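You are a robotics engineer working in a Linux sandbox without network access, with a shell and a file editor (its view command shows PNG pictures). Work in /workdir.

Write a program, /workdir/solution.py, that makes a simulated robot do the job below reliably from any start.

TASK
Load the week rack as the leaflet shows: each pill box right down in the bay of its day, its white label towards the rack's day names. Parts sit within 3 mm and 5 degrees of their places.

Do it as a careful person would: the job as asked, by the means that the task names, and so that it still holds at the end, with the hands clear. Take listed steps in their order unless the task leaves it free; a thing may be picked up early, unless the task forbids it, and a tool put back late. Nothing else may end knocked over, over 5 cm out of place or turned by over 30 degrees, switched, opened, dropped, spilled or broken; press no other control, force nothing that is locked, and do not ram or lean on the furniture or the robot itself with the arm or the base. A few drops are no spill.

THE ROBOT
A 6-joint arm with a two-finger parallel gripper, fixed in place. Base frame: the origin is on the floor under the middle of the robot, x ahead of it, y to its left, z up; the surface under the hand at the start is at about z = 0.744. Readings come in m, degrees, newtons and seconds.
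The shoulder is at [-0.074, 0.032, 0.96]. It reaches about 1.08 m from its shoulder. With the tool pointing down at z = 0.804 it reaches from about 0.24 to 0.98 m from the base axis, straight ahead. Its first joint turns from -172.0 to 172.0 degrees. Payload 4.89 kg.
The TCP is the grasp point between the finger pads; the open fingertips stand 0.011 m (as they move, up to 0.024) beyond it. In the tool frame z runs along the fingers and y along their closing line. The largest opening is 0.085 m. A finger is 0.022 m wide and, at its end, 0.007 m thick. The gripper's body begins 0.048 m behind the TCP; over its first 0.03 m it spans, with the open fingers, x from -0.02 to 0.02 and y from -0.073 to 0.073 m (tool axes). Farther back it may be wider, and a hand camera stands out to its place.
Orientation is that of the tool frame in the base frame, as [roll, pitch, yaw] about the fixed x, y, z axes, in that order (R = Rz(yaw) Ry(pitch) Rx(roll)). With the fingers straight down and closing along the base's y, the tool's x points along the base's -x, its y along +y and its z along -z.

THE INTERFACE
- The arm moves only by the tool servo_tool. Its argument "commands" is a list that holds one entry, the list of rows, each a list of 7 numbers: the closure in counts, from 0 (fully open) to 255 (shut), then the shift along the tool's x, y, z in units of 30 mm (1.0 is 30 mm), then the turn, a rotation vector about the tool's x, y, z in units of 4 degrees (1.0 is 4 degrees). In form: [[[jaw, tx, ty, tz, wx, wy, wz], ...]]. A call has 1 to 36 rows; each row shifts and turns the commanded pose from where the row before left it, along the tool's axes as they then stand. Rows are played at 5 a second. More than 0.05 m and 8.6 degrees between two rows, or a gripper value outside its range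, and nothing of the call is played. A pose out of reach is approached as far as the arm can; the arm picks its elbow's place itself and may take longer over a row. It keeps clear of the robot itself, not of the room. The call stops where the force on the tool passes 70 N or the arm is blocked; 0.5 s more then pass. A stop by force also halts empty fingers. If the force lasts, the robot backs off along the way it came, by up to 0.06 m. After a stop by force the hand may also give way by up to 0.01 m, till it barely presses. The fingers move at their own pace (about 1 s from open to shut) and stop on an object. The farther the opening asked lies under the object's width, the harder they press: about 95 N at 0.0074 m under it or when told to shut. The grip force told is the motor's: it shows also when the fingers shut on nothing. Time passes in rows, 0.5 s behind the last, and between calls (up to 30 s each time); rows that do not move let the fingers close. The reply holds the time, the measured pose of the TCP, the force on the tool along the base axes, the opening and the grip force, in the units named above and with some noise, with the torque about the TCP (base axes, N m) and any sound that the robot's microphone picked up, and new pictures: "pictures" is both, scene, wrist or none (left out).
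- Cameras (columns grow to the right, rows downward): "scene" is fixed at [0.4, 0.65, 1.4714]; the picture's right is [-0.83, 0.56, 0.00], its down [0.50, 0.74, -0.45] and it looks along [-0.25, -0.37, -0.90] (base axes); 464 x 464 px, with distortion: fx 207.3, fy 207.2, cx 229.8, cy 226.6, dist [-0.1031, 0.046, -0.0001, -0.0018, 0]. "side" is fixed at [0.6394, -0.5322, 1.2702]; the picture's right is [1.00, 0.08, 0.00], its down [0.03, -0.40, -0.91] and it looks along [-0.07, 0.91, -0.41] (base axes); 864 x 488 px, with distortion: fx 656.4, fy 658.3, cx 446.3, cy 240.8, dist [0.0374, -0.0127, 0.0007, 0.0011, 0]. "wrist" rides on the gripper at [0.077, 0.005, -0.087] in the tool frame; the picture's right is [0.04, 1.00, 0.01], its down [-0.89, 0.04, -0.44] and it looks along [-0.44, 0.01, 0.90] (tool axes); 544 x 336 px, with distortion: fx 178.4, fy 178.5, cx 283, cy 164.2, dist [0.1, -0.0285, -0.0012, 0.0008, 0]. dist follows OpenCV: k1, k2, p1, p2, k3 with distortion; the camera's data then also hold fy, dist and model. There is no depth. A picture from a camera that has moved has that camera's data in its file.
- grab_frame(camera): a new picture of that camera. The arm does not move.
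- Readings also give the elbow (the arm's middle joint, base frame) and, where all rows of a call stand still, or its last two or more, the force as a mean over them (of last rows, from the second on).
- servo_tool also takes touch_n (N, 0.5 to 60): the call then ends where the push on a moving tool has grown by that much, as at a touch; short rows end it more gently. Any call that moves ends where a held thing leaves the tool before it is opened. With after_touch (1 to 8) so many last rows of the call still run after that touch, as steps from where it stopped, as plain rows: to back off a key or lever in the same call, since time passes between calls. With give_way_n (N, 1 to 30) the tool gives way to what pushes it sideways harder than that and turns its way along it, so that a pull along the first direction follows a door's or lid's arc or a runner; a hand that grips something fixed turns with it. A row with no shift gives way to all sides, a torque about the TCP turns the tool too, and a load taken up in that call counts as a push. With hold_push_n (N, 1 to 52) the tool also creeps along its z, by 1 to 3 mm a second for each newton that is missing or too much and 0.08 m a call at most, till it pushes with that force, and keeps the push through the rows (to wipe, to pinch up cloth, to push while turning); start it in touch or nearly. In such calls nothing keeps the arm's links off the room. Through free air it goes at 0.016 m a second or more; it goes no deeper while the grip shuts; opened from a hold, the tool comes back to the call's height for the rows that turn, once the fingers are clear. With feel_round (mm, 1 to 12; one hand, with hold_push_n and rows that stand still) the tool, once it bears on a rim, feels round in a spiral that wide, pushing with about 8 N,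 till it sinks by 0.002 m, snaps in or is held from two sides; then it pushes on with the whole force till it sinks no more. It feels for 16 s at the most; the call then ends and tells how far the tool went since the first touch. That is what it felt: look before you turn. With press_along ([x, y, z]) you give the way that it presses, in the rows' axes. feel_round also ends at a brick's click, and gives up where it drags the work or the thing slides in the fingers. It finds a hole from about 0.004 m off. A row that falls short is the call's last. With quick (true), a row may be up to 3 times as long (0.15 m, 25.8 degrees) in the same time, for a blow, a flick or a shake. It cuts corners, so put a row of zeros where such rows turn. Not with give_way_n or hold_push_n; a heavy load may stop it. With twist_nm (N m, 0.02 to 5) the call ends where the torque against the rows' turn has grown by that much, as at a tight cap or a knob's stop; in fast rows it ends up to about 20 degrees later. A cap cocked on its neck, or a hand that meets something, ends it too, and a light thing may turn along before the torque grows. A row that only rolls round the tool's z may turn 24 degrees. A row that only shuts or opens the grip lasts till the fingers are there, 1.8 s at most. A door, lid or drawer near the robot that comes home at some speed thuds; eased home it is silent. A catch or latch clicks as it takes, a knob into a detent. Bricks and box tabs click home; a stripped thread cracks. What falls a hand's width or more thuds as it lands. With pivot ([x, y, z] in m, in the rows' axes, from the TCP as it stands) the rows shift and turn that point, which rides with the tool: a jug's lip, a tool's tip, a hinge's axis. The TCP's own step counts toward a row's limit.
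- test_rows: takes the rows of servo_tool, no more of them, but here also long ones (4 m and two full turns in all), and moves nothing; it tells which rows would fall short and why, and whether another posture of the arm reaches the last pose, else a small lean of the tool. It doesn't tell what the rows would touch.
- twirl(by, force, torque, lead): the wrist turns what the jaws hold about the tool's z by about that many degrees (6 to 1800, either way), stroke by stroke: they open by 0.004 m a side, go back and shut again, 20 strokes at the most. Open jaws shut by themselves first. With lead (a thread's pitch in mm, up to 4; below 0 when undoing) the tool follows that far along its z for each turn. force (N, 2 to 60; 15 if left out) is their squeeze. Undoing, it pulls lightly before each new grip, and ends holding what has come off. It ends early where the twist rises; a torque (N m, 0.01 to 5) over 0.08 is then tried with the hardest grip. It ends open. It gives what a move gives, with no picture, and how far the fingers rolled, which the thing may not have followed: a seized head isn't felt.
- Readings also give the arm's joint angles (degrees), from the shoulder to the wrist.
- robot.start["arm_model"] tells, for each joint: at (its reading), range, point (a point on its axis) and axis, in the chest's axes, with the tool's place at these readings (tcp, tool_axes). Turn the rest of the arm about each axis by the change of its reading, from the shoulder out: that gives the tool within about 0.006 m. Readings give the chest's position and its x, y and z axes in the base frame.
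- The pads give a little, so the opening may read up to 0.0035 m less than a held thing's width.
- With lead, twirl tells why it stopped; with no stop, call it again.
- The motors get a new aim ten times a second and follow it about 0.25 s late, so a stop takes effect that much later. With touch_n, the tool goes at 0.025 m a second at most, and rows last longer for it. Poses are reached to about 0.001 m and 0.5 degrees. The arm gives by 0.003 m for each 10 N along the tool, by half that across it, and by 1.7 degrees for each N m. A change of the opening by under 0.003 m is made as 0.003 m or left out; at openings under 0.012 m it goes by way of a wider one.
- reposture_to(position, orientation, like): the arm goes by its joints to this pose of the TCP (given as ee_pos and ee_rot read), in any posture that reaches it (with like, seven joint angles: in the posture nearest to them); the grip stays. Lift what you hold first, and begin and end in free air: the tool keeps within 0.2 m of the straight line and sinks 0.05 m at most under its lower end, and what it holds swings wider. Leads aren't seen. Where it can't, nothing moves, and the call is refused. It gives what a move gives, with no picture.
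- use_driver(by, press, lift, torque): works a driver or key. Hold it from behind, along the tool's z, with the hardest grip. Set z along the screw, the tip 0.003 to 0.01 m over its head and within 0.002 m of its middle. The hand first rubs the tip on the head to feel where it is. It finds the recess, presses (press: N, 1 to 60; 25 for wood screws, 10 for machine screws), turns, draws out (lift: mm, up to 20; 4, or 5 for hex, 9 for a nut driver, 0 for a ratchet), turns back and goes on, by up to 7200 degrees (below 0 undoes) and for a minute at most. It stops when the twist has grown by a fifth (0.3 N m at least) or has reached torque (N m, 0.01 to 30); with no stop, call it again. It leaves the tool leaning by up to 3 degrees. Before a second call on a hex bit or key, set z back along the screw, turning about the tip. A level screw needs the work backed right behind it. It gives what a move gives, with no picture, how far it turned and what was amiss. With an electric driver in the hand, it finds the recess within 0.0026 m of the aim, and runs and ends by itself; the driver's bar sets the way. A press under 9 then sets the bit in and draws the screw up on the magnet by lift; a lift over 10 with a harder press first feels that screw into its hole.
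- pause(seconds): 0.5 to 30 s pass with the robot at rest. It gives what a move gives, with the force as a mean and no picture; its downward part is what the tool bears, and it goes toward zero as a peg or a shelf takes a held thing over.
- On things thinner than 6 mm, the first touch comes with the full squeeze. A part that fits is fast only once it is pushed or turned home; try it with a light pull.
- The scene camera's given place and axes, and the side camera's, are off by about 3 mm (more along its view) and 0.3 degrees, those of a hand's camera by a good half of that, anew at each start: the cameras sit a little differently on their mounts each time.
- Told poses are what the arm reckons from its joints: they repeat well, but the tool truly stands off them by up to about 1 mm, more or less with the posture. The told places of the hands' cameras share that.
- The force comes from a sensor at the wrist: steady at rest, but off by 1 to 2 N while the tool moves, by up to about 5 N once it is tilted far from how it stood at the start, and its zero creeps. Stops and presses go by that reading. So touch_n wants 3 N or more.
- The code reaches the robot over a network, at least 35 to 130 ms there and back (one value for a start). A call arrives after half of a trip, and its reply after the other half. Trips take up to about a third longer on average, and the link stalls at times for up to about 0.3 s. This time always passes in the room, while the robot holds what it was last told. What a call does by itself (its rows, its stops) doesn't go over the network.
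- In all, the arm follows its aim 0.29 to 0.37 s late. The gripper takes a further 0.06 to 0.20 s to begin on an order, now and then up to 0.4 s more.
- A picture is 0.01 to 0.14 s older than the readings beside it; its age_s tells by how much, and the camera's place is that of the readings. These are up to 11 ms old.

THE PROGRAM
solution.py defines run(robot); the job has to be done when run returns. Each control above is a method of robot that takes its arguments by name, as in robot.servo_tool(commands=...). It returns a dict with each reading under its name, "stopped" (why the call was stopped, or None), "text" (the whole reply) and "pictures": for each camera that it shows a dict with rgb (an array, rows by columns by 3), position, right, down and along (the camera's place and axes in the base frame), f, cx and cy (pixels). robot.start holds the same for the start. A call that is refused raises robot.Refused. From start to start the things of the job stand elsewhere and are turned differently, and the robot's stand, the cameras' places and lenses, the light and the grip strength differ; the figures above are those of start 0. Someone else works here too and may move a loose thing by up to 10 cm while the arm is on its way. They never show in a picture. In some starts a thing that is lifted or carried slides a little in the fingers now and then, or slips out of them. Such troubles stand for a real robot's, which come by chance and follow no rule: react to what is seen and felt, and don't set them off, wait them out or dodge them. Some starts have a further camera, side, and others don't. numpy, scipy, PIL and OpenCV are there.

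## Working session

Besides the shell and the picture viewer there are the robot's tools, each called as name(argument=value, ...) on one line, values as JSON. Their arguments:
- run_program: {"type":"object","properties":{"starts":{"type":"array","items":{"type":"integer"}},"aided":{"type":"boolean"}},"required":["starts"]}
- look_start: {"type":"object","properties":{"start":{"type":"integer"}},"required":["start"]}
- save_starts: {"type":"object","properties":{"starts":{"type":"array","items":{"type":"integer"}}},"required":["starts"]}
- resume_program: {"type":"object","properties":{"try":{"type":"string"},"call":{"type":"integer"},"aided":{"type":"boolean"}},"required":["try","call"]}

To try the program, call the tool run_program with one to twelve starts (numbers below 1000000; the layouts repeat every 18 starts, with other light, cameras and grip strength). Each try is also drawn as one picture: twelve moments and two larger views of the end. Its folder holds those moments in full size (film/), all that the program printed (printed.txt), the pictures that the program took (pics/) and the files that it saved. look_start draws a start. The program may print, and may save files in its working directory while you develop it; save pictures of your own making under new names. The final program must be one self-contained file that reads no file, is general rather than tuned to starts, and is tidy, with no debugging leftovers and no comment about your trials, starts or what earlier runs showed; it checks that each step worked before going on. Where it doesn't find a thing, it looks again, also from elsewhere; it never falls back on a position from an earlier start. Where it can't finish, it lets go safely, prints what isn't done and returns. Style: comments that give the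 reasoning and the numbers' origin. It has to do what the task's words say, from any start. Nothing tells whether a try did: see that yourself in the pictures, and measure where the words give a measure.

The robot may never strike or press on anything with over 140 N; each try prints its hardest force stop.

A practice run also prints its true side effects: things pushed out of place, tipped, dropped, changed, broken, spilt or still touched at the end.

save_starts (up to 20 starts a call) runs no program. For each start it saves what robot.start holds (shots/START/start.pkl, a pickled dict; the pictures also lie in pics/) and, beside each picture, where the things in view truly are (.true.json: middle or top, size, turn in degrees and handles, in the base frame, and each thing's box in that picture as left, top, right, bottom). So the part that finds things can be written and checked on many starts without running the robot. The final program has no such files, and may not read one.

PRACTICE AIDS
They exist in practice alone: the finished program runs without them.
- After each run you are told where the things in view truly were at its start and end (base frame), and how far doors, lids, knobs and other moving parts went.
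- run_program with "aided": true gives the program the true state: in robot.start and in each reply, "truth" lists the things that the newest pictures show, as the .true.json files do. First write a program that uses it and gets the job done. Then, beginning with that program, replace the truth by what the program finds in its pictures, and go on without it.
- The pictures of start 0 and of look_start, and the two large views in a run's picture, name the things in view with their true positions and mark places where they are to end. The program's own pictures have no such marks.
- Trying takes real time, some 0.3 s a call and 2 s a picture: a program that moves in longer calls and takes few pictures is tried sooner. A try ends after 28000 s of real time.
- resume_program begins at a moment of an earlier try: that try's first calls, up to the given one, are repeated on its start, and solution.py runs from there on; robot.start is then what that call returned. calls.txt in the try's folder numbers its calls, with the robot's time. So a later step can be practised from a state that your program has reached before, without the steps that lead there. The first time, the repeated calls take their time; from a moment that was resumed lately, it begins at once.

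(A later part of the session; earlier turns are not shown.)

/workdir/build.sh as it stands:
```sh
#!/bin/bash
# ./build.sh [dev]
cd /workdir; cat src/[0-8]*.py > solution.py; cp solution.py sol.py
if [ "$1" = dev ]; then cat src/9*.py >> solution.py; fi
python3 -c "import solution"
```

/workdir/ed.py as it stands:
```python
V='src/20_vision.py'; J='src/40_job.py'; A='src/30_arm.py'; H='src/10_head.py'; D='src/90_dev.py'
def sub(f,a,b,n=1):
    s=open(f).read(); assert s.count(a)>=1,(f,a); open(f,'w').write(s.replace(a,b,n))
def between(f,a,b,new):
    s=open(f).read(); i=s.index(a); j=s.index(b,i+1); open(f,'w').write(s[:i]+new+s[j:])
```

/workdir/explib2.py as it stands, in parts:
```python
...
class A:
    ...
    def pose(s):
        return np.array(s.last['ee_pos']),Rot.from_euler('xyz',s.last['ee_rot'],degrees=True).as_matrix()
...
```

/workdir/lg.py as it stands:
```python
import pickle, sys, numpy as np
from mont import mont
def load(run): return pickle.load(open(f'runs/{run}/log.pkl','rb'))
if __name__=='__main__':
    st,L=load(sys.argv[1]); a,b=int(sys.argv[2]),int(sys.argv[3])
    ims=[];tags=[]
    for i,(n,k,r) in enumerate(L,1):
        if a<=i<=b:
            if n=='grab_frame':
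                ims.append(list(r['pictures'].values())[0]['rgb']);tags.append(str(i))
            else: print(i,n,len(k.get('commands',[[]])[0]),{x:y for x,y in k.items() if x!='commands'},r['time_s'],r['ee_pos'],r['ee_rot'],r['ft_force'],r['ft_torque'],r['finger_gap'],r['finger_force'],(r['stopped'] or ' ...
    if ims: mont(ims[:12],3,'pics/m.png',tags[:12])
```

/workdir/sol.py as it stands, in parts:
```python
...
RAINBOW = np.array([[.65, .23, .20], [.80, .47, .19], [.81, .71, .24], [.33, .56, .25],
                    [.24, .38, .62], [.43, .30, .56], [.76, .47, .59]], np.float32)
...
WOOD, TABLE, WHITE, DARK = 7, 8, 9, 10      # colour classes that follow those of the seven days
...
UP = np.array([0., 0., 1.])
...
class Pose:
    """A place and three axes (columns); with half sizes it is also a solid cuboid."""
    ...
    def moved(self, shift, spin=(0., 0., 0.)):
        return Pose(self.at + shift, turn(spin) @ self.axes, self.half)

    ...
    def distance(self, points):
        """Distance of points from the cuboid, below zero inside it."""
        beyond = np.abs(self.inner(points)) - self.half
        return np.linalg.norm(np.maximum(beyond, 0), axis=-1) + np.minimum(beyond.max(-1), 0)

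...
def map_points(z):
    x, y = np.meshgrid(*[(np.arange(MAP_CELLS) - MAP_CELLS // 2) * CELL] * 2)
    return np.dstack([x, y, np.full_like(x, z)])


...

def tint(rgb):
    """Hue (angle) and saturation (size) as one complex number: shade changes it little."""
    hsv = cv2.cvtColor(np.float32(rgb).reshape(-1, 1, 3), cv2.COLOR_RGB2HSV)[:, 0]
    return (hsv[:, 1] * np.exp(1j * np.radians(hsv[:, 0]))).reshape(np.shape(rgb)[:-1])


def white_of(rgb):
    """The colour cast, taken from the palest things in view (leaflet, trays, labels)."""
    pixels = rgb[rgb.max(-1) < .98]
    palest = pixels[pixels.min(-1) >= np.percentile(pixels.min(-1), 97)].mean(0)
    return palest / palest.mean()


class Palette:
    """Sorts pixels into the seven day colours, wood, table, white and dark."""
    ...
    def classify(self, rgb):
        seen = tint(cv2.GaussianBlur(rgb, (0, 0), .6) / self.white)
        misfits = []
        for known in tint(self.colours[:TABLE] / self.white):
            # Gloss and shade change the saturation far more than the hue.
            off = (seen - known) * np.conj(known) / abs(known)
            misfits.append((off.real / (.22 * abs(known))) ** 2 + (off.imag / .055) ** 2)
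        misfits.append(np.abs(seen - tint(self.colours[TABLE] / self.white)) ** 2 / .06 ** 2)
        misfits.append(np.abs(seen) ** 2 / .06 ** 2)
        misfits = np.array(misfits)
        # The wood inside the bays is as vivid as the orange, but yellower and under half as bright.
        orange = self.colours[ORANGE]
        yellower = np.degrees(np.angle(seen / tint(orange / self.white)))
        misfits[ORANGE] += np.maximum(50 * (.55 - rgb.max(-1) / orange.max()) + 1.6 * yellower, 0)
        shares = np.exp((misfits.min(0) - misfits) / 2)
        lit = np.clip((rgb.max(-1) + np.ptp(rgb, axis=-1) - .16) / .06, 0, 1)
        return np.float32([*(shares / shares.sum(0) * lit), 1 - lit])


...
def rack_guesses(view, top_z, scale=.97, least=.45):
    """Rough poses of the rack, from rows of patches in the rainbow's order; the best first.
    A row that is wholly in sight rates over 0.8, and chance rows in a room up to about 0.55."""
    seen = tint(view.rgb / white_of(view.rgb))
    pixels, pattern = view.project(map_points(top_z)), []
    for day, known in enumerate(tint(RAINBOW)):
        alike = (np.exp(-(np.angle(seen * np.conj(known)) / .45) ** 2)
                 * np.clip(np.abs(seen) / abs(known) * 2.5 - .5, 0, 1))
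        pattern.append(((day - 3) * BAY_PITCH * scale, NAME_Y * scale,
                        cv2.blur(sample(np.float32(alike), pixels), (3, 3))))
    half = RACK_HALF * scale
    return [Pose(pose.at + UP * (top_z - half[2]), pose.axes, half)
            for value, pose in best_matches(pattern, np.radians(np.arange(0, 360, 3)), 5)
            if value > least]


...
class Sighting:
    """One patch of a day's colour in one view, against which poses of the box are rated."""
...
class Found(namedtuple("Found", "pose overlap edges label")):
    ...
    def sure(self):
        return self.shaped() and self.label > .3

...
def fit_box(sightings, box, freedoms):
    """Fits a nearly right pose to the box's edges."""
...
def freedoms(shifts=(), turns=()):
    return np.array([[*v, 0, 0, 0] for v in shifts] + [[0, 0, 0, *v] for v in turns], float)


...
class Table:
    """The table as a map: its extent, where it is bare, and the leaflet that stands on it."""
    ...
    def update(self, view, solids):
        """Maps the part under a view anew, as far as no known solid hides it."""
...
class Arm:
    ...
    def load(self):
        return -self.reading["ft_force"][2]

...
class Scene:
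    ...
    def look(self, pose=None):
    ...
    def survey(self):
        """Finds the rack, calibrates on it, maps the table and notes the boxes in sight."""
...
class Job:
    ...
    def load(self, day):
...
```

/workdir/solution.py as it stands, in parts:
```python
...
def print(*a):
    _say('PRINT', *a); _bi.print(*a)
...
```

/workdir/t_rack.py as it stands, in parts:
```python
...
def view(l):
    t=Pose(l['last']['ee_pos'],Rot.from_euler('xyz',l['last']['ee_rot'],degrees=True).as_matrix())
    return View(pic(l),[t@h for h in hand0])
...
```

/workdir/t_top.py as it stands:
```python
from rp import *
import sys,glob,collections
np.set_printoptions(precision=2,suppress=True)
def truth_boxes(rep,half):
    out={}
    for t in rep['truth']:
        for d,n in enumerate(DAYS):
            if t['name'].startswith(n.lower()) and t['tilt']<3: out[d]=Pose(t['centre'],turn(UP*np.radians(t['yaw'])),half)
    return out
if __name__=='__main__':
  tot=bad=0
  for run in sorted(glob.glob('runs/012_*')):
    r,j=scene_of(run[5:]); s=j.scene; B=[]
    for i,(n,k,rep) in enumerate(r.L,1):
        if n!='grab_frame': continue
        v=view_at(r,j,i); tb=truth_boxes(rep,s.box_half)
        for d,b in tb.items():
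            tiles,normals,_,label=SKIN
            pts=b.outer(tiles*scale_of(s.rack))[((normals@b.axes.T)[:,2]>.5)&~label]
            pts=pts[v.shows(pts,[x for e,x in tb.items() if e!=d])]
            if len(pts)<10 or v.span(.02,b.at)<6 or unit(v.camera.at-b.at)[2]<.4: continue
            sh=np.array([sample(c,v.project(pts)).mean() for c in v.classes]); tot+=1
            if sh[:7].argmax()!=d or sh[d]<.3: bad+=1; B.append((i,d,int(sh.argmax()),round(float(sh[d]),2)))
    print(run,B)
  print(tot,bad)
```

View /workdir/pics/m.png

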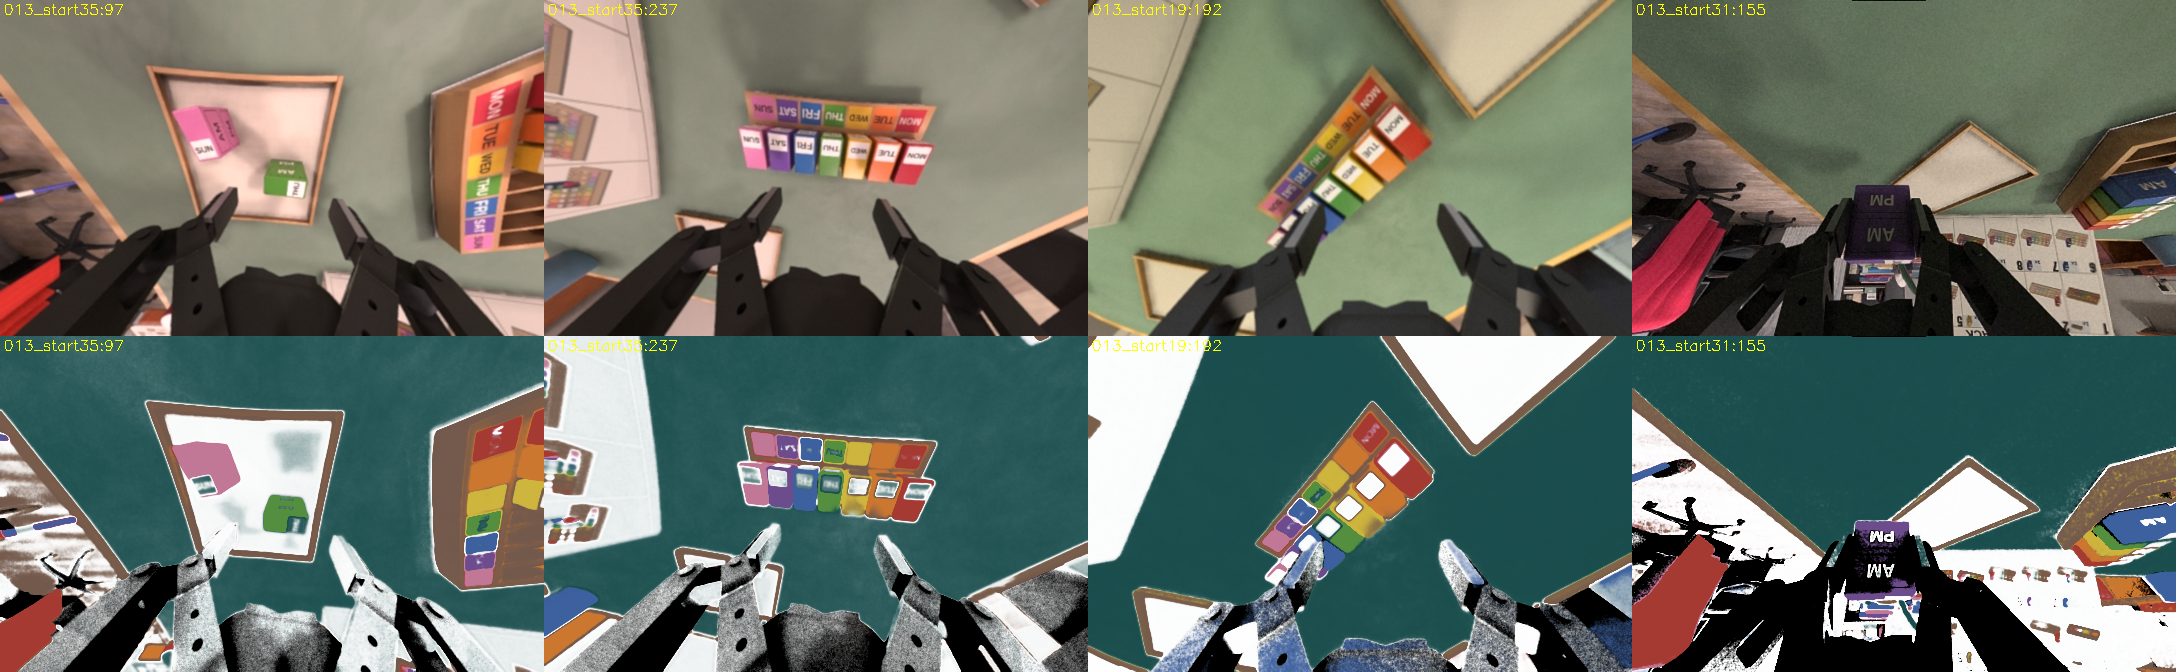

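```bash
cd /workdir && cat > rp.py <<'E'
"""replay helpers: rebuild the scene's calibration from a logged run (with that run's own code)"""
import sol, numpy as np, pickle, os, types
from sol import *
from lg import load
class Replay:
    class Refused(Exception): pass
    def __init__(s, run): s.start, s.L = load(run); s.i=0
    def __getattr__(s,n):
        def f(**k):
            m,_,r=s.L[s.i]; assert m==n,(s.i,m,n); s.i+=1; return r
        return f
def scene_of(run):
    r=Replay(run); c=f'runs/{run}/calib.pkl'
    if not os.path.exists(c):
        m=types.ModuleType('old'); exec(open(f'runs/{run}/solution.py').read().split('# ---- development')[0],m.__dict__)
        s=m.Job(r).scene; s.survey(); P=lambda p:(p.at,p.axes,p.half); t=dict(s.table.__dict__); t['leaflet']=[P(x) for x in t['leaflet']]; del t['points']
        pickle.dump((P(s.rack),s.mount,s.palette.white,s.palette.colours,t,{d:P(b) for d,b in s.boxes.items()}),open(c,'wb'))
    rack,mount,white,colours,t,boxes=pickle.load(open(c,'rb'))
    j=Job(r); s=j.scene; s.rack=Pose(*rack); s.mount=mount; s.palette=Palette(white,colours)
    s.table=Table.__new__(Table); s.table.__dict__.update(t); s.table.leaflet=[Pose(*x) for x in t['leaflet']]; s.table.points=map_points(t['z'])
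    s.boxes={d:Pose(*b) for d,b in boxes.items()}
    return r,j
def view_at(r,j,i):
    k=i-2
    while r.L[k][0]=='grab_frame': k-=1
    j.arm.reading=r.L[k][2]; j.arm.aim=j.arm.tool; r.i=i-1
    return j.scene.look()
def classes_rgb(v,p):
    cols=np.vstack([RAINBOW,[[.45,.35,.3],[.1,.3,.3],[1,1,1],[0,0,0]]])
    return np.uint8(np.einsum('kij,kc->ijc',v.classes,cols).clip(0,1)*255)
E
cat > t_reg.py <<'E'
"""fit from the truth, right way and turned by 180 degrees, for the box nearest the hand in each close picture"""
from rp import *
from t_top import truth_boxes
import sys,glob
from multiprocessing import Pool
def work(run):
    try: r,j=scene_of(run)
    except Exception as e: return []
    s=j.scene; out=[]
    for i,(n,k,rep) in enumerate(r.L,1):
        if n!='grab_frame' or i>260: continue
        tb=truth_boxes(rep,s.box_half); k=r.L[i-2][2]
        if not tb or 'ee_pos' not in k: continue
        d=min(tb,key=lambda d:np.linalg.norm(tb[d].at-k['ee_pos'])); b=tb[d]
        if np.linalg.norm(b.at-k['ee_pos'])>.085: continue
        v=view_at(r,j,i); sg=[Sighting(v,d,s.rack,None,[s.rack]+[x for e,x in tb.items() if e!=d and x.distance(b.at)<.1])]
        ways=freedoms(np.diag([.004,.004,.001]),[UP*.1])
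        f,g=fit_box(sg,b,ways),fit_box(sg,b.moved(0,UP*np.pi),ways)
        out.append((run,i,d,k['finger_force']>3,f[1:],g[1:],f.sure(),g.sure(),np.linalg.norm(f.pose.at-b.at)))
    return out
if __name__=='__main__':
    runs=[r[5:] for r in sorted(sum((glob.glob(f'runs/{a}_*') for a in sys.argv[1:]),[]))]
    R=sum(Pool(2).map(work,runs,1),[])
    F=np.array([x[4] for x in R]); G=np.array([x[5] for x in R])
    print(len(R),'not sure',sum(not x[6] for x in R),'turned sure',sum(x[7] for x in R),'turned better',(G[:,:2].sum(1)>F[:,:2].sum(1)).sum(),'mean',F.mean(0).round(3),'p1',np.percentile(F,1,0).round(2),'err',np.percentile([x[8] for x in R],[50,99]).round(4))
    for x in [x for x in R if not x[6] or x[7]][:30]: print(x[0],x[1],x[2],'held' if x[3] else '',np.round(x[4],2),np.round(x[5],2))
E
export OMP_NUM_THREADS=1; time python3 t_reg.py 010 012 013
python3 - <<'E'
from ed import *
sub(V,'''def tint(rgb):
    """Hue (angle) and saturation (size) as one complex number: shade changes it little."""
''','''def tint(rgb, white=1.):
    """Hue (angle) and saturation (size) as one complex number: shade changes it little. The colour
    cast is taken out, with all channels cut off alike so that overexposed white stays white."""
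    rgb = np.minimum(rgb / white, 1 / np.max(white))
''')
sub(V,'''tint(cv2.GaussianBlur(rgb, (0, 0), .6) / self.white)''','''tint(cv2.GaussianBlur(rgb, (0, 0), .6), self.white)''')
sub(V,'''tint(self.colours[:TABLE] / self.white)''','''tint(self.colours[:TABLE], self.white)''')
sub(V,'''tint(self.colours[TABLE] / self.white)''','''tint(self.colours[TABLE], self.white)''')
sub(V,'''tint(orange / self.white)''','''tint(orange, self.white)''')
sub(V,'''tint(view.rgb / white_of(view.rgb))''','''tint(view.rgb, white_of(view.rgb))''')
E
./build.sh dev;  python3 t_reg.py 010 012 013
```

```text
1362 not sure 27 turned sure 1 turned better 4 mean [0.92 0.88 0.88] p1 [0.63 0.59 0.2 ] err [0. 0.]
010_start10 96 3 held [0.75 0.86 0.3 ] [0.27 0.47 0.  ]
010_start10 114 1  [0.66 0.91 1.  ] [0.6  0.74 0.65]
010_start16 116 2 held [0.96 1.   0.  ] [0.69 0.89 0.  ]
010_start5 104 4 held [0.95 0.51 0.95] [0.23 0.25 0.  ]
010_start5 110 4 held [0.95 0.46 0.85] [0.2  0.15 0.  ]
010_start8 121 2 held [0.23 0.02 0.05] [0.13 0.1  0.25]
010_start8 124 2 held [0.27 0.37 0.55] [0.13 0.11 0.25]
010_start8 129 2  [0.27 0.58 0.95] [0.14 0.1  0.1 ]
010_start8 143 2  [0.3  0.58 0.8 ] [0.06 0.1  0.05]
010_start8 254 6 held [0.89 1.   0.  ] [0.89 1.   0.  ]
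012_start18 88 1 held [0.52 0.65 0.9 ] [0.4  0.38 0.5 ]
012_start21 102 3 held [0.91 0.93 0.  ] [0.91 0.93 0.  ]
012_start21 130 3  [0.49 0.54 0.4 ] [0.41 0.41 0.  ]
012_start21 195 5 held [0.64 0.86 0.  ] [0.64 0.86 0.  ]
012_start21 220 5 held [0.64 0.93 0.  ] [0.64 0.93 0.  ]
012_start22 148 5 held [0.63 1.   0.  ] [0.63 0.97 0.  ]
012_start28 101 2 held [0.96 1.   0.  ] [0.96 1.   0.  ]
013_start31 155 5 held [0.44 0.92 0.  ] [0.4  0.76 0.  ]
013_start31 187 6 held [0.97 0.97 0.  ] [0.65 0.66 0.  ]
013_start35 90 2  [0.89 0.52 0.55] [0.48 0.29 0.  ]
013_start35 97 3  [0.76 0.77 0.15] [0.49 0.59 0.  ]
013_start35 111 3  [0.79 0.78 0.2 ] [0.5  0.59 0.  ]
013_start35 125 3  [0.77 0.74 0.15] [0.5  0.57 0.  ]
013_start35 180 4  [0.67 0.61 0.25] [0.33 0.26 0.  ]
013_start35 196 4 held [0.33 0.23 0.2 ] [0.05 0.14 0.  ]
013_start35 237 3  [0.62 0.57 0.15] [0.18 0.42 0.  ]
013_start35 258 4  [0.74 0.55 0.3 ] [0.37 0.29 0.  ]
013_start35 260 3  [0.38 0.5  0.7 ] [0.26 0.08 0.  ]
1362 not sure 20 turned sure 1 turned better 4 mean [0.92 0.88 0.88] p1 [0.64 0.62 0.45] err [0. 0.]
010_start10 96 3 held [0.75 0.86 0.3 ] [0.27 0.47 0.  ]
010_start10 114 1  [0.66 0.91 1.  ] [0.6  0.74 0.65]
010_start16 116 2 held [0.96 1.   0.  ] [0.69 0.89 0.  ]
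010_start5 104 4 held [0.95 0.51 0.95] [0.23 0.25 0.  ]
010_start5 110 4 held [0.95 0.46 0.85] [0.2  0.15 0.  ]
010_start8 121 2 held [0.23 0.02 0.05] [0.13 0.1  0.25]
010_start8 124 2 held [0.28 0.35 0.5 ] [0.13 0.11 0.25]
010_start8 129 2  [0.27 0.58 0.95] [0.14 0.13 0.2 ]
010_start8 143 2  [0.3  0.58 0.8 ] [0.08 0.12 0.1 ]
010_start8 254 6 held [0.89 1.   0.  ] [0.89 1.   0.  ]
012_start18 88 1 held [0.52 0.65 0.9 ] [0.4  0.38 0.5 ]
012_start21 102 3 held [0.91 0.93 0.  ] [0.91 0.93 0.  ]
012_start21 130 3  [0.49 0.54 0.4 ] [0.41 0.41 0.  ]
012_start21 195 5 held [0.64 0.86 0.  ] [0.64 0.86 0.  ]
012_start21 220 5 held [0.64 0.93 0.  ] [0.64 0.93 0.  ]
012_start22 148 5 held [0.63 1.   0.  ] [0.63 0.97 0.  ]
012_start28 101 2 held [0.96 1.   0.  ] [0.96 1.   0.  ]
013_start31 155 5 held [0.44 0.92 0.  ] [0.4  0.76 0.  ]
013_start31 187 6 held [0.97 0.97 0.  ] [0.65 0.66 0.  ]
013_start35 196 4 held [0.34 0.27 0.3 ] [0.04 0.1  0.  ]
013_start35 260 3  [0.38 0.5  0.7 ] [0.26 0.08 0.  ]
real	1m54.731s
user	3m37.616s
sys	0m5.223s
```

```bash
cd /workdir && wc -l src/*.py && cat src/40_job.py
```

```text
  132 src/10_head.py
  621 src/20_vision.py
  197 src/30_arm.py
  702 src/40_job.py
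   65 src/90_dev.py
 1717 total
# ---------------------------------------------------------------------------------- looking

class Scene:
    """What is known of the table, the rack and the boxes, and the ways to find out."""

    def __init__(self, arm):
        self.arm = arm
        self.rack = self.table = self.palette = None
        self.mount = np.zeros(6)
        self.boxes = {}                     # day: pose, of those whose pose is known
        self.hints = {}                     # day: where to start looking for one that is not

    @property
    def box_half(self):
        return BOX_HALF * scale_of(self.rack)

    @property
    def entered(self):
        """A box that stands less proud than this is in its bay: the mark lies half way from the
        rim to where a tight bay begins to grip."""
        return BAY_DEPTH * scale_of(self.rack) - .0012

    def solids(self, but=None):
        return [self.rack] + [box for day, box in self.boxes.items() if day != but]

    def around(self, day, place, within=.1):
        return [solid for solid in self.solids(day) if solid.distance(place) < within]

    def forget(self, day):
        """A box that is not on record was last in the hand, so it is sought under the hand."""
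        self.hints[day] = self.boxes.pop(day, self.arm.tool).at

    def floor(self):
        """The height to travel above: a finger's breadth over a box in the rack or on a tray."""
        if self.table is None:
            return ROUGH_TABLE_Z + .1
        tops = [box.at[2] + box.extent(UP) for box in [seat_of(self.rack, 0), *self.boxes.values()]]
        return max(tops) + .015

    def travel(self, target):
        self.arm.travel(target, self.floor(), self.table.leaflet if self.table else [])

    def look(self, pose=None):
        if pose is not None:
            self.travel(pose)
        view = self.arm.picture()
        view.remount(self.mount)
        if self.palette:
            view.classes = self.palette.classify(view.rgb)
        return view

    def overview(self, bearing):
        """High over the table's near side, leaning so that the camera looks out over it."""
        arm = self.arm
        out = heading(np.clip(bearing, -arm.CLEAR_BEARING, arm.CLEAR_BEARING))
        place = arm.base * [1, 1, 0] + arm.CLEAR_RADIUS * out + UP * (ROUGH_TABLE_Z + .38)
        return arm.posed(place, unit(.3 * out - UP), 0.)

    def viewpoint(self, point, side, distance, height):
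        """A pose with the camera that far to one side of a point and the TCP that high over the
        table; leaning, and drawn in, as far as reach and the leaflet ask."""
        arm, out = self.arm, self.arm.outward(point)
        camera = point * [1, 1, 0] + side * distance + UP * (self.table.z + height + .085)
        level = np.column_stack([side, np.cross(side, UP), -UP])
        for drawn_in, lean in itertools.product(np.arange(0, .6, .02), np.arange(0, .5, .08)):
            axes = turn(np.cross(out, UP) * lean) @ level
            tool = Pose(camera - drawn_in * out - axes @ [.078, 0, -.085], axes)   # its told place
            roll = np.clip(arm.roll(tool), .05 - arm.most_roll, arm.most_roll - .05)
            tool = arm.posed(tool.at, axes[:, 2], roll)
            if arm.overreach(tool) < 0 and all(solid.distance(arm.bulk(tool)).min() > .02
                                               for solid in self.table.leaflet):
                break
        return tool

    def survey(self):
        """Finds the rack, calibrates on it, maps the table and notes the boxes in sight."""
        def look_for_rack(bearing):
            view = self.look(self.overview(bearing))
            return view, rack_guesses(view, ROUGH_TABLE_Z + 2 * RACK_HALF[2], least=.6)

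        first = self.arm.bearing(self.arm.tool.at)
        for swing in np.radians([0, -45, 45, -90, 90, -135, 135]):
            overview, guesses = look_for_rack(first + swing)
            if guesses:
                bearing = self.arm.bearing(guesses[0].at)
                overview, guesses = look_for_rack(bearing)
            if guesses and self.calibrate(overview, guesses[0]):
                break
        else:
            raise Trouble("the rack was not found")
        # The table is wider than one picture.
        views = [self.look(self.overview(bearing + swing)) for swing in (-.5, .5, 0)]
        self.table = Table(views, self.rack)
        for view, day in itertools.product(views[::-1], range(7)):
            if day not in self.boxes:
                self.spot(view, day)

    def calibrate(self, overview, rough):
        """Views the rack from several sides. A mounting error of the camera turns with the hand
        while the rack stays put, which tells the two apart."""
        arm, out = self.arm, self.arm.outward(rough.at)

        def view_from(height, roll, lean):
            tool = arm.posed(rough.at + UP * height, unit(lean * out - UP), roll)
            return self.look(tool.moved(-out * 1.2 * max(arm.overreach(tool), 0)))

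        views = [view_from(.17, 0, 0)]
        fits = [fit_rack(views, guess, (.011, .007, .004, .002))
                for guess in rack_guesses(views[0], rough.at[2] + rough.half[2])]
        rough, share, _ = max(fits, key=lambda fit: fit[1], default=(None, 0, None))
        if share < .5:
            return False
        views += [view_from(*way) for way in ((.1, 0, .45), (.11, -2.1, 0), (.11, 2.1, 0), (.11, 0, 0))]
        rack, share, mount = fit_rack(views, rough, (.009, .005, .003, .002), mount=np.zeros(6))
        if share < .7:
            return False
        self.rack, self.mount = rack, mount
        self.palette = read_palette(overview, views[1:], rack)
        return True

    def check_rack(self, view):
        """Fits the rack anew, as it may have been moved; tells whether it shows."""
        riding = {day: self.rack.inverse() @ box for day, box in self.boxes.items()
                  if self.in_bay(day)}
        others = [box for day, box in self.boxes.items() if day not in riding]
        if self.arm.held is not None:
            others.append(self.arm.tool @ self.arm.held)

        def fitted(guess, reaches):
            hiding = others + [guess @ box for box in riding.values()]
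            rack, share, _ = fit_rack([view], guess, reaches, hiding)
            # The bays repeat, so only the names' colours show that the fit is not one bay off.
            return rack, share * (names_agree(view, rack, hiding)
                                  and abs(rack.at[2] - rack.half[2] - self.table.z) < .004)

        rack, share = fitted(self.rack, (.004, .002, .0015))
        if share < .6:
            guesses = rack_guesses(view, self.rack.at[2] + self.rack.half[2], scale_of(self.rack))
            fits = [fitted(guess, (.01, .006, .003, .002)) for guess in [self.rack, *guesses]]
            rack, share = max(fits, key=lambda fit: fit[1])
        if share < .55:
            return False
        self.rack = rack
        self.boxes.update({day: rack @ box for day, box in riding.items()})
        return True

    def find_rack_again(self):
        out = self.arm.outward(self.rack.at)
        poses = [self.viewpoint(self.rack.at, turn(UP * angle) @ -out, .04, height)
                 for angle, height in ((0, .2), (1.5, .2), (-1.5, .2), (0, .32))]
        if not any(self.check_rack(self.look(pose)) for pose in poses):
            raise Trouble("the rack is no longer to be seen")

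    def in_bay(self, day):
        """Whether a day's box stands in its bay the right way round, be it right down or not."""
        box, seat = self.boxes[day], seat_of(self.rack, day)
        proud = box.at[2] - seat.at[2]
        return proud < self.entered and box.near(seat.moved(UP * proud), .009, 15)

    def seated(self, day):
        """Whether a day's box was last seen within the task's 3 mm and 5 degrees of its seat."""
        return self.boxes[day].near(seat_of(self.rack, day), .003, 5)

    def sighting(self, view, day, near):
        """The day's colour in a view at the largest patch that could be a box near a point."""
        for middle, mask in patches_of(view, day, self.rack):
            if np.linalg.norm(np.cross(near - view.camera.at, view.ray(middle))) < .05:
                return Sighting(view, day, self.rack, mask, self.around(day, near))
        return None

    def spot(self, view, day, strict=False):
        """Notes a day's box if it stands in a view; else gives places where its colour shows."""
        z, places = self.table.z + self.box_half[2] + TRAY_FLOOR / 2, []
        for middle, mask in patches_of(view, day, self.rack):
            place = view.point_at(middle, z)
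            area = (view.classes[day] * mask).sum() / view.span(1., place) ** 2
            # A box shows between 7 and 40 square centimetres of its colour.
            if (.0003 < area < .006 and self.table.inside(place) > .01
                    and not any(solid.hides(view.camera.at, place) for solid in self.table.leaflet)):
                sighting = Sighting(view, day, self.rack, mask, self.around(day, place))
                found = locate_box([sighting], place, self.box_half, standing=True)
                # Another box's shaded side can pass for this colour, though never for an exact fit.
                taken = self.around(day, found.pose.at, within=0)
                if found.exact() or (found.sure() and not (strict or taken)):
                    self.boxes[day] = found.pose
                    return []
                places.append((found.overlap, place))
        return [place for overlap, place in sorted(places, key=lambda p: -p[0]) if overlap > .25]

    def inspect(self, day, place):
        """Views something of a day's colour from several sides and fits a box in any attitude."""
        out = self.arm.outward(place)
        # The first view is from high up: until it looks like a box, its height is not known.
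        ways, views, sides = [(-out, .06, .2), (turn(UP * 1.4) @ -out, .12, .2)], [], []
        while ways:
            side, distance, height = ways.pop(0)
            views.append(self.look(self.viewpoint(place, side, distance, height)))
            sightings = list(filter(None, (self.sighting(view, day, place) for view in views)))
            if not sightings:
                return False
            place = crossing([each.view.camera.at for each in sightings],
                             [each.ray for each in sightings], place)
            if ways:
                continue
            found = locate_box(sightings, place, self.box_half, standing=False)
            if found.overlap < .45:
                return False
            # Close views follow, each from a new side and as nearly facing the top label as it can.
            facing = found.pose.axes[:, 2] - .3 * found.pose.axes[:, 1] - .1 * out
            fresh = [side for side in map(heading, np.radians(np.arange(0, 360, 20)))
                     if all(side @ used < .35 for used in sides)]
            if fresh and not (len(sides) >= 2 and found.sure()):
                sides.append(max(fresh, key=lambda side: side @ facing))
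                top = max(self.floor(), found.pose.at[2] + found.pose.extent(UP) + .015)
                ways.append((sides[-1], .12, top + .025 - self.table.z))
        if found.shaped():
            self.boxes[day] = settled(found.pose)
            for view in views:
                self.table.update(view, self.solids())
        return found.shaped()

    def search(self, day):
        """Looks for a box where it was last, then over the whole table; tells whether it shows."""
        arm, rack = self.arm, self.rack.at
        poses = [self.overview(arm.bearing(rack) + swing) for swing in (0, .5, -.5, 1, -1)]
        if day in self.hints:
            hint = self.hints[day]
            poses.insert(0, self.viewpoint(hint, -arm.outward(hint), .06, .22))
        poses.append(self.viewpoint(rack, arm.outward(rack), .12, .2))  # what the rack hides
        tried = []
        for pose in poses:
            view = self.look(pose)
            self.check_rack(view)
            for place in self.spot(view, day, strict=True)[:3]:
                if all(np.linalg.norm(place - old) > .04 for old in tried):
                    tried.append(place)
                    if self.inspect(day, place):
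                        break
            if day in self.boxes:
                return True
        return False

    def refit(self, view, day):
        """Fits a known box anew in a view; tells whether it shows about where it was."""
        box = self.boxes[day]
        ways = freedoms(np.diag([.004, .004, .001]), [UP * .1])
        sightings = [Sighting(view, day, self.rack, None, self.around(day, box.at))]
        found = fit_box(sightings, box, ways)
        if self.in_bay(day) and not found.sure():       # it may have stuck at any height
            starts = [seat_of(self.rack, day).moved(UP * z) for z in np.arange(0, self.entered, .006)]
            found = best_fit(sightings, starts, ways)
        sighting = upright(box) and not found.exact() and self.sighting(view, day, box.at)
        if sighting:
            middle = view.point_at(sighting.middle, box.at[2])
            found = max(found, locate_box([sighting], middle, box.half, standing=True),
                        key=lambda found: (found.sure(), found.merit()))
        good = found.sure() if upright(box) else found.shaped()
        if good:
            self.boxes[day] = found.pose
        return good

    def review(self, day, pose):
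        """Takes a fresh look at a box and at what is near it, as any of it may have been moved."""
        view, place = self.look(pose), self.boxes[day].at
        if self.rack.distance(place) < .15:
            self.check_rack(view)
        for other in set(range(7)) - {day}:
            if other not in self.boxes or (not self.in_bay(other)
                                           and self.boxes[other].distance(place) < .2
                                           and not self.refit(view, other)):
                self.spot(view, other)
        if not self.refit(view, day):
            raise Trouble("it does not show where it was")

    def measure_held(self, view, day, foot_hidden=False):
        """Fits the held box, which can slide and swing between the pads."""
        tool = self.arm.tool
        box, (x, y, z) = tool @ self.arm.held, tool.axes.T
        sightings = [Sighting(view, day, self.rack, None, self.around(day, box.at))]
        ways = freedoms([x * .004, z * .004, y * .001], [y * .1, x * .01, z * .02])
        found = fit_box(sightings, box, ways)
        if not found.exact():
            slides = grid((0, -.007, .007), (0, -.008, .008, .016), (0, -.25, .25, -.5, .5))
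            starts = [box.moved(x * dx + z * dz, y * swing) for dx, dz, swing in slides]
            found = best_fit(sightings, starts, ways)
        if foot_hidden:
< truncated lines 294-401 >
...t, grip), or None if the hand cannot get there."""
        if self.clearance(tool, width, day) < .003:
            return None
        # The opening is shared out between room for the box and room for its neighbours.
        room, opening = max((min(self.clearance(tool, width + 2 * gap, day), gap * .7),
                             width + 2 * gap) for gap in (.009, .006, .0035))
        return (100 * max(.004 - room, 0), Grip(tool, width, opening)) if room > .0015 else None

    def fits_bay(self, held, slack=0.):
        """Only a grip on the two narrow ends leaves the fingers clear of the next bays. It has to
        be nearly upright, too, or the box's foot is hidden from the camera behind its top."""
        return abs(held.axes[1, 1]) > .9 and lean_of(held) < np.radians(15 + 8 * slack)

    def choose_grip(self, day, to_bay):
        """A grip that takes the box straight to its bay, if that is wanted and can be done; else
        one that takes it to a better resting pose than it has. None if there is neither."""
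        box, seat = self.scene.boxes[day], [seat_of(self.scene.rack, day)]
        pinches = sorted(self.pinches(box), key=lambda pinch: pinch[0])
        clear_grip = functools.lru_cache(maxsize=None)(self.clear_grip)
        for targets in (seat, *self.resting_poses(day, box.at)):
            if targets is not seat and any(box.near(target, .03, 8) for target in targets):
                break
            least, best = np.inf, None
            for cost, tool, width in pinches:
                if cost > least:
                    break
                held = tool.inverse() @ box
                if targets is seat:
                    if not (to_bay and upright(box) and self.fits_bay(held)):
                        continue
                    # From Sunday's side the camera looks over empty bays and sees more.
                    cost += .05 * (held.axes[0, 0] < 0)
                grip = clear_grip(day, tool, width)
                placing = grip and self.placing(day, held, width, targets)
                if placing and cost + grip[0] + placing[0] < least:
                    least, best = cost + grip[0] + placing[0], grip[1]
            if best:
                return best
        return None

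    def choose_target(self, day, to_bay):
        """The tool pose at which to let the held box go, and whether that is in its bay."""
        held, width = self.arm.held, self.arm.held_width
        seat = [seat_of(self.scene.rack, day)] if to_bay and self.fits_bay(held, slack=1.) else []
        for targets in (seat, *self.resting_poses(day, (self.arm.tool @ held).at)):
            placing = self.placing(day, held, width, targets, slack=1.)
            if placing:
                return placing[1] @ held.inverse(), targets is seat
        raise Trouble("no place was found to put it, the way it sits in the fingers")

    def pressing(self, day):
        """The tool pose at which the shut fingertips lie on the middle of a seated box's top."""
        arm, seat = self.arm, seat_of(self.scene.rack, day)
        top, roll = seat.outer(UP * seat.half), np.clip(arm.roll(arm.tool), -2.8, 2.8)
        for lean in np.arange(0, .7, .1):
            tool = arm.posed(top, unit(lean * arm.outward(top) - UP), roll)
            points = tool.outer(hand_points(0))
            tool = tool.moved(top - points[points[:, 2] < points[:, 2].min() + .0005].mean(0))
            if arm.overreach(tool.moved(UP * .04)) < 0:
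                break
        return tool


# ---------------------------------------------------------------------------------- the job

class Job:
    TOUCH = 5.          # newtons: well over the moving sensor's 2 N, and harmless to the parts
    FIRM = 20.          # for a box that sits tight in its bay
    HARDEST = 55.       # over the 49 N that push fits are said to need at most
    SQUEEZE = .0055     # asked under the box's width, for a grip of up to about 50 N
    STAGES = 10         # for each box; one that has fallen over needs up to four

    def __init__(self, robot):
        self.arm = Arm(robot)
        self.scene = Scene(self.arm)
        self.planner = Planner(self.scene)
        self.done = set()
        self.jammed = set()                 # would not be pressed down, so are to be put in anew

    def above(self, tool):
        """The pose over a tool pose from which the hand comes down between its own fingers'
        planes, with all that it holds over the travelling height."""
        closing = tool.axes[:, 1]
        up = UP - closing * closing[2]
        rise = self.scene.floor() + .003 - self.arm.bulk(tool)[:, 2].min()
        return tool.moved(up / up[2] * max(rise, .02))

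    def pick(self, day, to_bay):
        """Takes a box, after a fresh look from just over it. False if no grip is clear."""
        arm, scene = self.arm, self.scene
        grip, arm.opening = self.planner.choose_grip(day, to_bay), WIDE_OPEN
        for _ in range(3):
            place = scene.boxes[day].at
            scene.review(day, self.above(grip.tool) if grip
                         else scene.viewpoint(place, -arm.outward(place), .06, .14))
            grip = self.planner.choose_grip(day, to_bay)
            if grip is None:
                return False
            if self.above(grip.tool).near(arm.tool, .025, 15):
                break
        arm.opening = grip.opening
        scene.travel(self.above(grip.tool))
        free = arm.load
        arm.play([grip.tool], step=.005, touch_n=self.TOUCH)
        if not arm.tool.near(grip.tool, .004, 3):
            raise Trouble("the fingers did not get down to it")
        arm.set_opening(grip.width - self.SQUEEZE)
        arm.held_width = arm.reading["finger_gap"]
        if abs(arm.held_width - grip.width) > .004 or not arm.grips():
            raise Trouble(f"the fingers closed to {arm.held_width:.4f} m, not {grip.width:.4f} m")
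        arm.held = arm.tool.inverse() @ scene.boxes.pop(day)
        arm.held.at[1] = 0                  # the fingers centre it
        if not self.lifts(free):
            self.let_go(day)
            raise Trouble("something heavy comes up with it")
        return True

    def lifts(self, free):
        """Lifts the held box a little, or puts it back if the load grows over that of the free
        hand: a box weighs under 1 N, and one end of the rack about 4 N."""
        arm, start = self.arm, self.arm.tool
        arm.go([start.moved(UP * .02)], step=.007, rest=2)
        light = arm.load - free < 2.7
        if not light:
            arm.go([start], step=.005)
        return light

    def deliver(self, day, to_bay):
        """Carries the held box over its target, sees how it sits in the fingers and where the
        target is now, and puts it down. Tells whether it was felt to reach its bay's floor."""
        arm, scene = self.arm, self.scene
        tool, in_bay = self.planner.choose_target(day, to_bay)
        for _ in range(8):
            view = scene.look(self.above(tool))
            scene.measure_held(view, day)
            if not in_bay:
                scene.table.update(view, scene.solids() + [arm.tool @ arm.held])
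            elif not scene.check_rack(view):
                scene.find_rack_again()
            tool, in_bay = self.planner.choose_target(day, in_bay)
            if self.above(tool).near(arm.tool, .03, 20):
                scene.travel(self.above(tool))
                if self.enter_bay(day) if in_bay else self.lower(tool):
                    home = in_bay and self.push_home(day)
                    self.let_go(day)
                    return home
        raise Trouble("it could not be put where it was to go")

    def lower(self, tool):
        """Lowers the held box till it bears; tells whether that is about at the table's height."""
        self.arm.play([tool.moved(-UP * .01)], step=.004, touch_n=self.TOUCH)
        return self.arm.tool.at[2] - tool.at[2] < .008

    def bay_pose(self, day, proud):
        """The tool pose at which the held box stands that high over its seat."""
        return seat_of(self.scene.rack, day).moved(UP * proud) @ self.arm.held.inverse()

    def proud(self, day):
        return self.arm.tool.at[2] - self.bay_pose(day, 0).at[2]

    def push(self, tool, force):
        """Pushes down to a tool pose with at most that force; tells whether it took the force.
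        The arm gives by 0.3 mm for each newton, so the aim lies well deeper than that."""
        deeper = tool.moved(-UP * (.0003 * force + .008))
        return not self.arm.play([deeper], step=.003, touch_n=force)

    def enter_bay(self, day):
        """Lines the held box up just over its bay and pushes its foot in; tells whether it went."""
        arm, scene = self.arm, self.scene
        if not arm.play([self.bay_pose(day, BAY_DEPTH + .006)], step=.005, touch_n=self.TOUCH):
            return False
        view, free = scene.look(), arm.load
        scene.measure_held(view, day, foot_hidden=True)
        if not (scene.check_rack(view) and self.bay_pose(day, self.proud(day)).near(arm.tool, .005, 5)):
            return False                    # the rack or the box has shifted
        arm.go([self.bay_pose(day, BAY_DEPTH + .005)], step=.005, rest=0)
        arm.play([self.bay_pose(day, BAY_DEPTH / 2)], step=.003, touch_n=self.FIRM)
        # On the rim a weak grip slides down the box, so the tool's height alone does not tell.
        scene.measure_held(scene.look(), day, foot_hidden=True)
        return self.proud(day) < scene.entered or not self.lifts(free)

    def push_home(self, day):
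        """Pushes the held box on down; tells whether it stopped hard at its seat's height. It is
        not drawn back from here on, as a tight box would lift the rack."""
        return self.push(self.bay_pose(day, 0), self.FIRM) and abs(self.proud(day)) < .0015

    def let_go(self, day):
        arm = self.arm
        self.scene.boxes[day], arm.held = settled(arm.tool @ arm.held), None
        self.withdraw()

    def withdraw(self):
        arm = self.arm
        arm.set_opening(min(arm.reading["finger_gap"] + LET_GO, WIDE_OPEN))
        arm.go([self.above(arm.aim)], step=.015)

    def press(self, day):
        """Presses on a box in its bay with the shut fingertips; tells whether it is right down."""
        arm, tool = self.arm, self.planner.pressing(day)
        self.scene.travel(self.above(tool).moved(UP * (fingertip(0) - fingertip(WIDE_OPEN))))
        arm.set_opening(0.)
        for force in (self.FIRM, self.HARDEST):
            self.push(tool, force)
            proud = arm.tool.at[2] - tool.at[2]
            if proud < .0015:
                break
        arm.go([self.above(arm.aim)], step=.015)
        arm.set_opening(WIDE_OPEN)
        if proud < -.003:
            raise Trouble("it is not felt in its bay")
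        self.scene.boxes[day] = seat_of(self.scene.rack, day).moved(UP * proud * (proud > .003))
        return proud < .003

    def set_aside(self, day):
        picked = self.pick(day, to_bay=False)
        if picked:
            self.deliver(day, to_bay=False)
        return picked

    def make_room(self, day):
        """Sets aside the loose box that stands nearest to this one or to its bay."""
        scene = self.scene
        places = np.array([scene.boxes[day].at, seat_of(scene.rack, day).at])
        gaps = {other: box.distance(places).min() for other, box in scene.boxes.items()
                if other != day and not scene.in_bay(other)}
        if not any(self.attempt(self.set_aside, other)
                   for other in sorted(gaps, key=gaps.get) if gaps[other] < .12):
            raise Trouble("no grip on it is clear")

    def advance(self, day):
        """Takes a box one stage on; tells whether it is now right down in its bay."""
        scene, home = self.scene, False
        if not scene.in_bay(day) or day in self.jammed:
            self.jammed.discard(day)
            if not self.pick(day, to_bay=True):
                self.make_room(day)
                return False
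            home = self.deliver(day, to_bay=True)
        if scene.in_bay(day):
            scene.review(day, None if home else self.above(self.planner.pressing(day)))
        if scene.in_bay(day) and not (home and scene.seated(day)) and not self.press(day):
            self.jammed.add(day)
            return False
        return scene.in_bay(day)

    def attempt(self, step, day):
        """Runs a step on a box. After a trouble the hand is emptied without dropping anything,
        and the box has to be found anew."""
        arm = self.arm
        try:
            return step(day)
        except Trouble as trouble:
            print(f"{DAYS[day]}'s box: {trouble}")
        with contextlib.suppress(Trouble):
            if arm.held is not None:
                tool, _ = self.planner.choose_target(day, to_bay=False)
                self.scene.travel(self.above(tool))
        with contextlib.suppress(Trouble):
            if arm.held is not None:
                self.lower(arm.aim.moved(UP * (self.scene.table.z - arm.bulk(arm.aim)[:, 2].min())))
        arm.held = None
        self.scene.forget(day)
        self.withdraw()
        arm.opening = WIDE_OPEN
        return False

    def load(self, day):
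        for _ in range(self.STAGES):
            if day not in self.scene.boxes and not self.attempt(self.scene.search, day):
                print(f"{DAYS[day]}'s box is nowhere to be seen")
                return
            if self.attempt(self.advance, day):
                self.done.add(day)
                return

    def check(self):
        """Looks the rack over. A box counts as done only if it shows in its seat in some view."""
        scene, unseen = self.scene, set(self.done)
        self.arm.opening = WIDE_OPEN
        for day, angle in ((3, 0), (1, -.8), (5, .8)):
            side = turn(UP * angle) @ -scene.rack.axes[:, 1]
            view = scene.look(scene.viewpoint(seat_of(scene.rack, day).at, side, .05, .12))
            if not scene.check_rack(view):
                scene.find_rack_again()
            unseen -= {day for day in unseen if scene.refit(view, day) and scene.seated(day)}
            if not unseen:
                return
        self.done -= unseen

    def run(self):
        try:
            self.scene.survey()
            for _ in range(3):
                for day in sorted(set(range(7)) - self.done):
                    self.load(day)
                self.check()
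                if len(self.done) == 7:
                    break
            rack = self.scene.rack.at
            self.scene.travel(self.scene.viewpoint(rack, -self.arm.outward(rack), .2, .25))
        except Trouble as trouble:
            print(f"Stopped: {trouble}")
        left = [name for day, name in enumerate(DAYS) if day not in self.done]
        print(f"Not seen right down in their bays: {', '.join(left)}" if left
              else "All seven boxes are right down in their bays.")


def run(robot):
    Job(robot).run()
```

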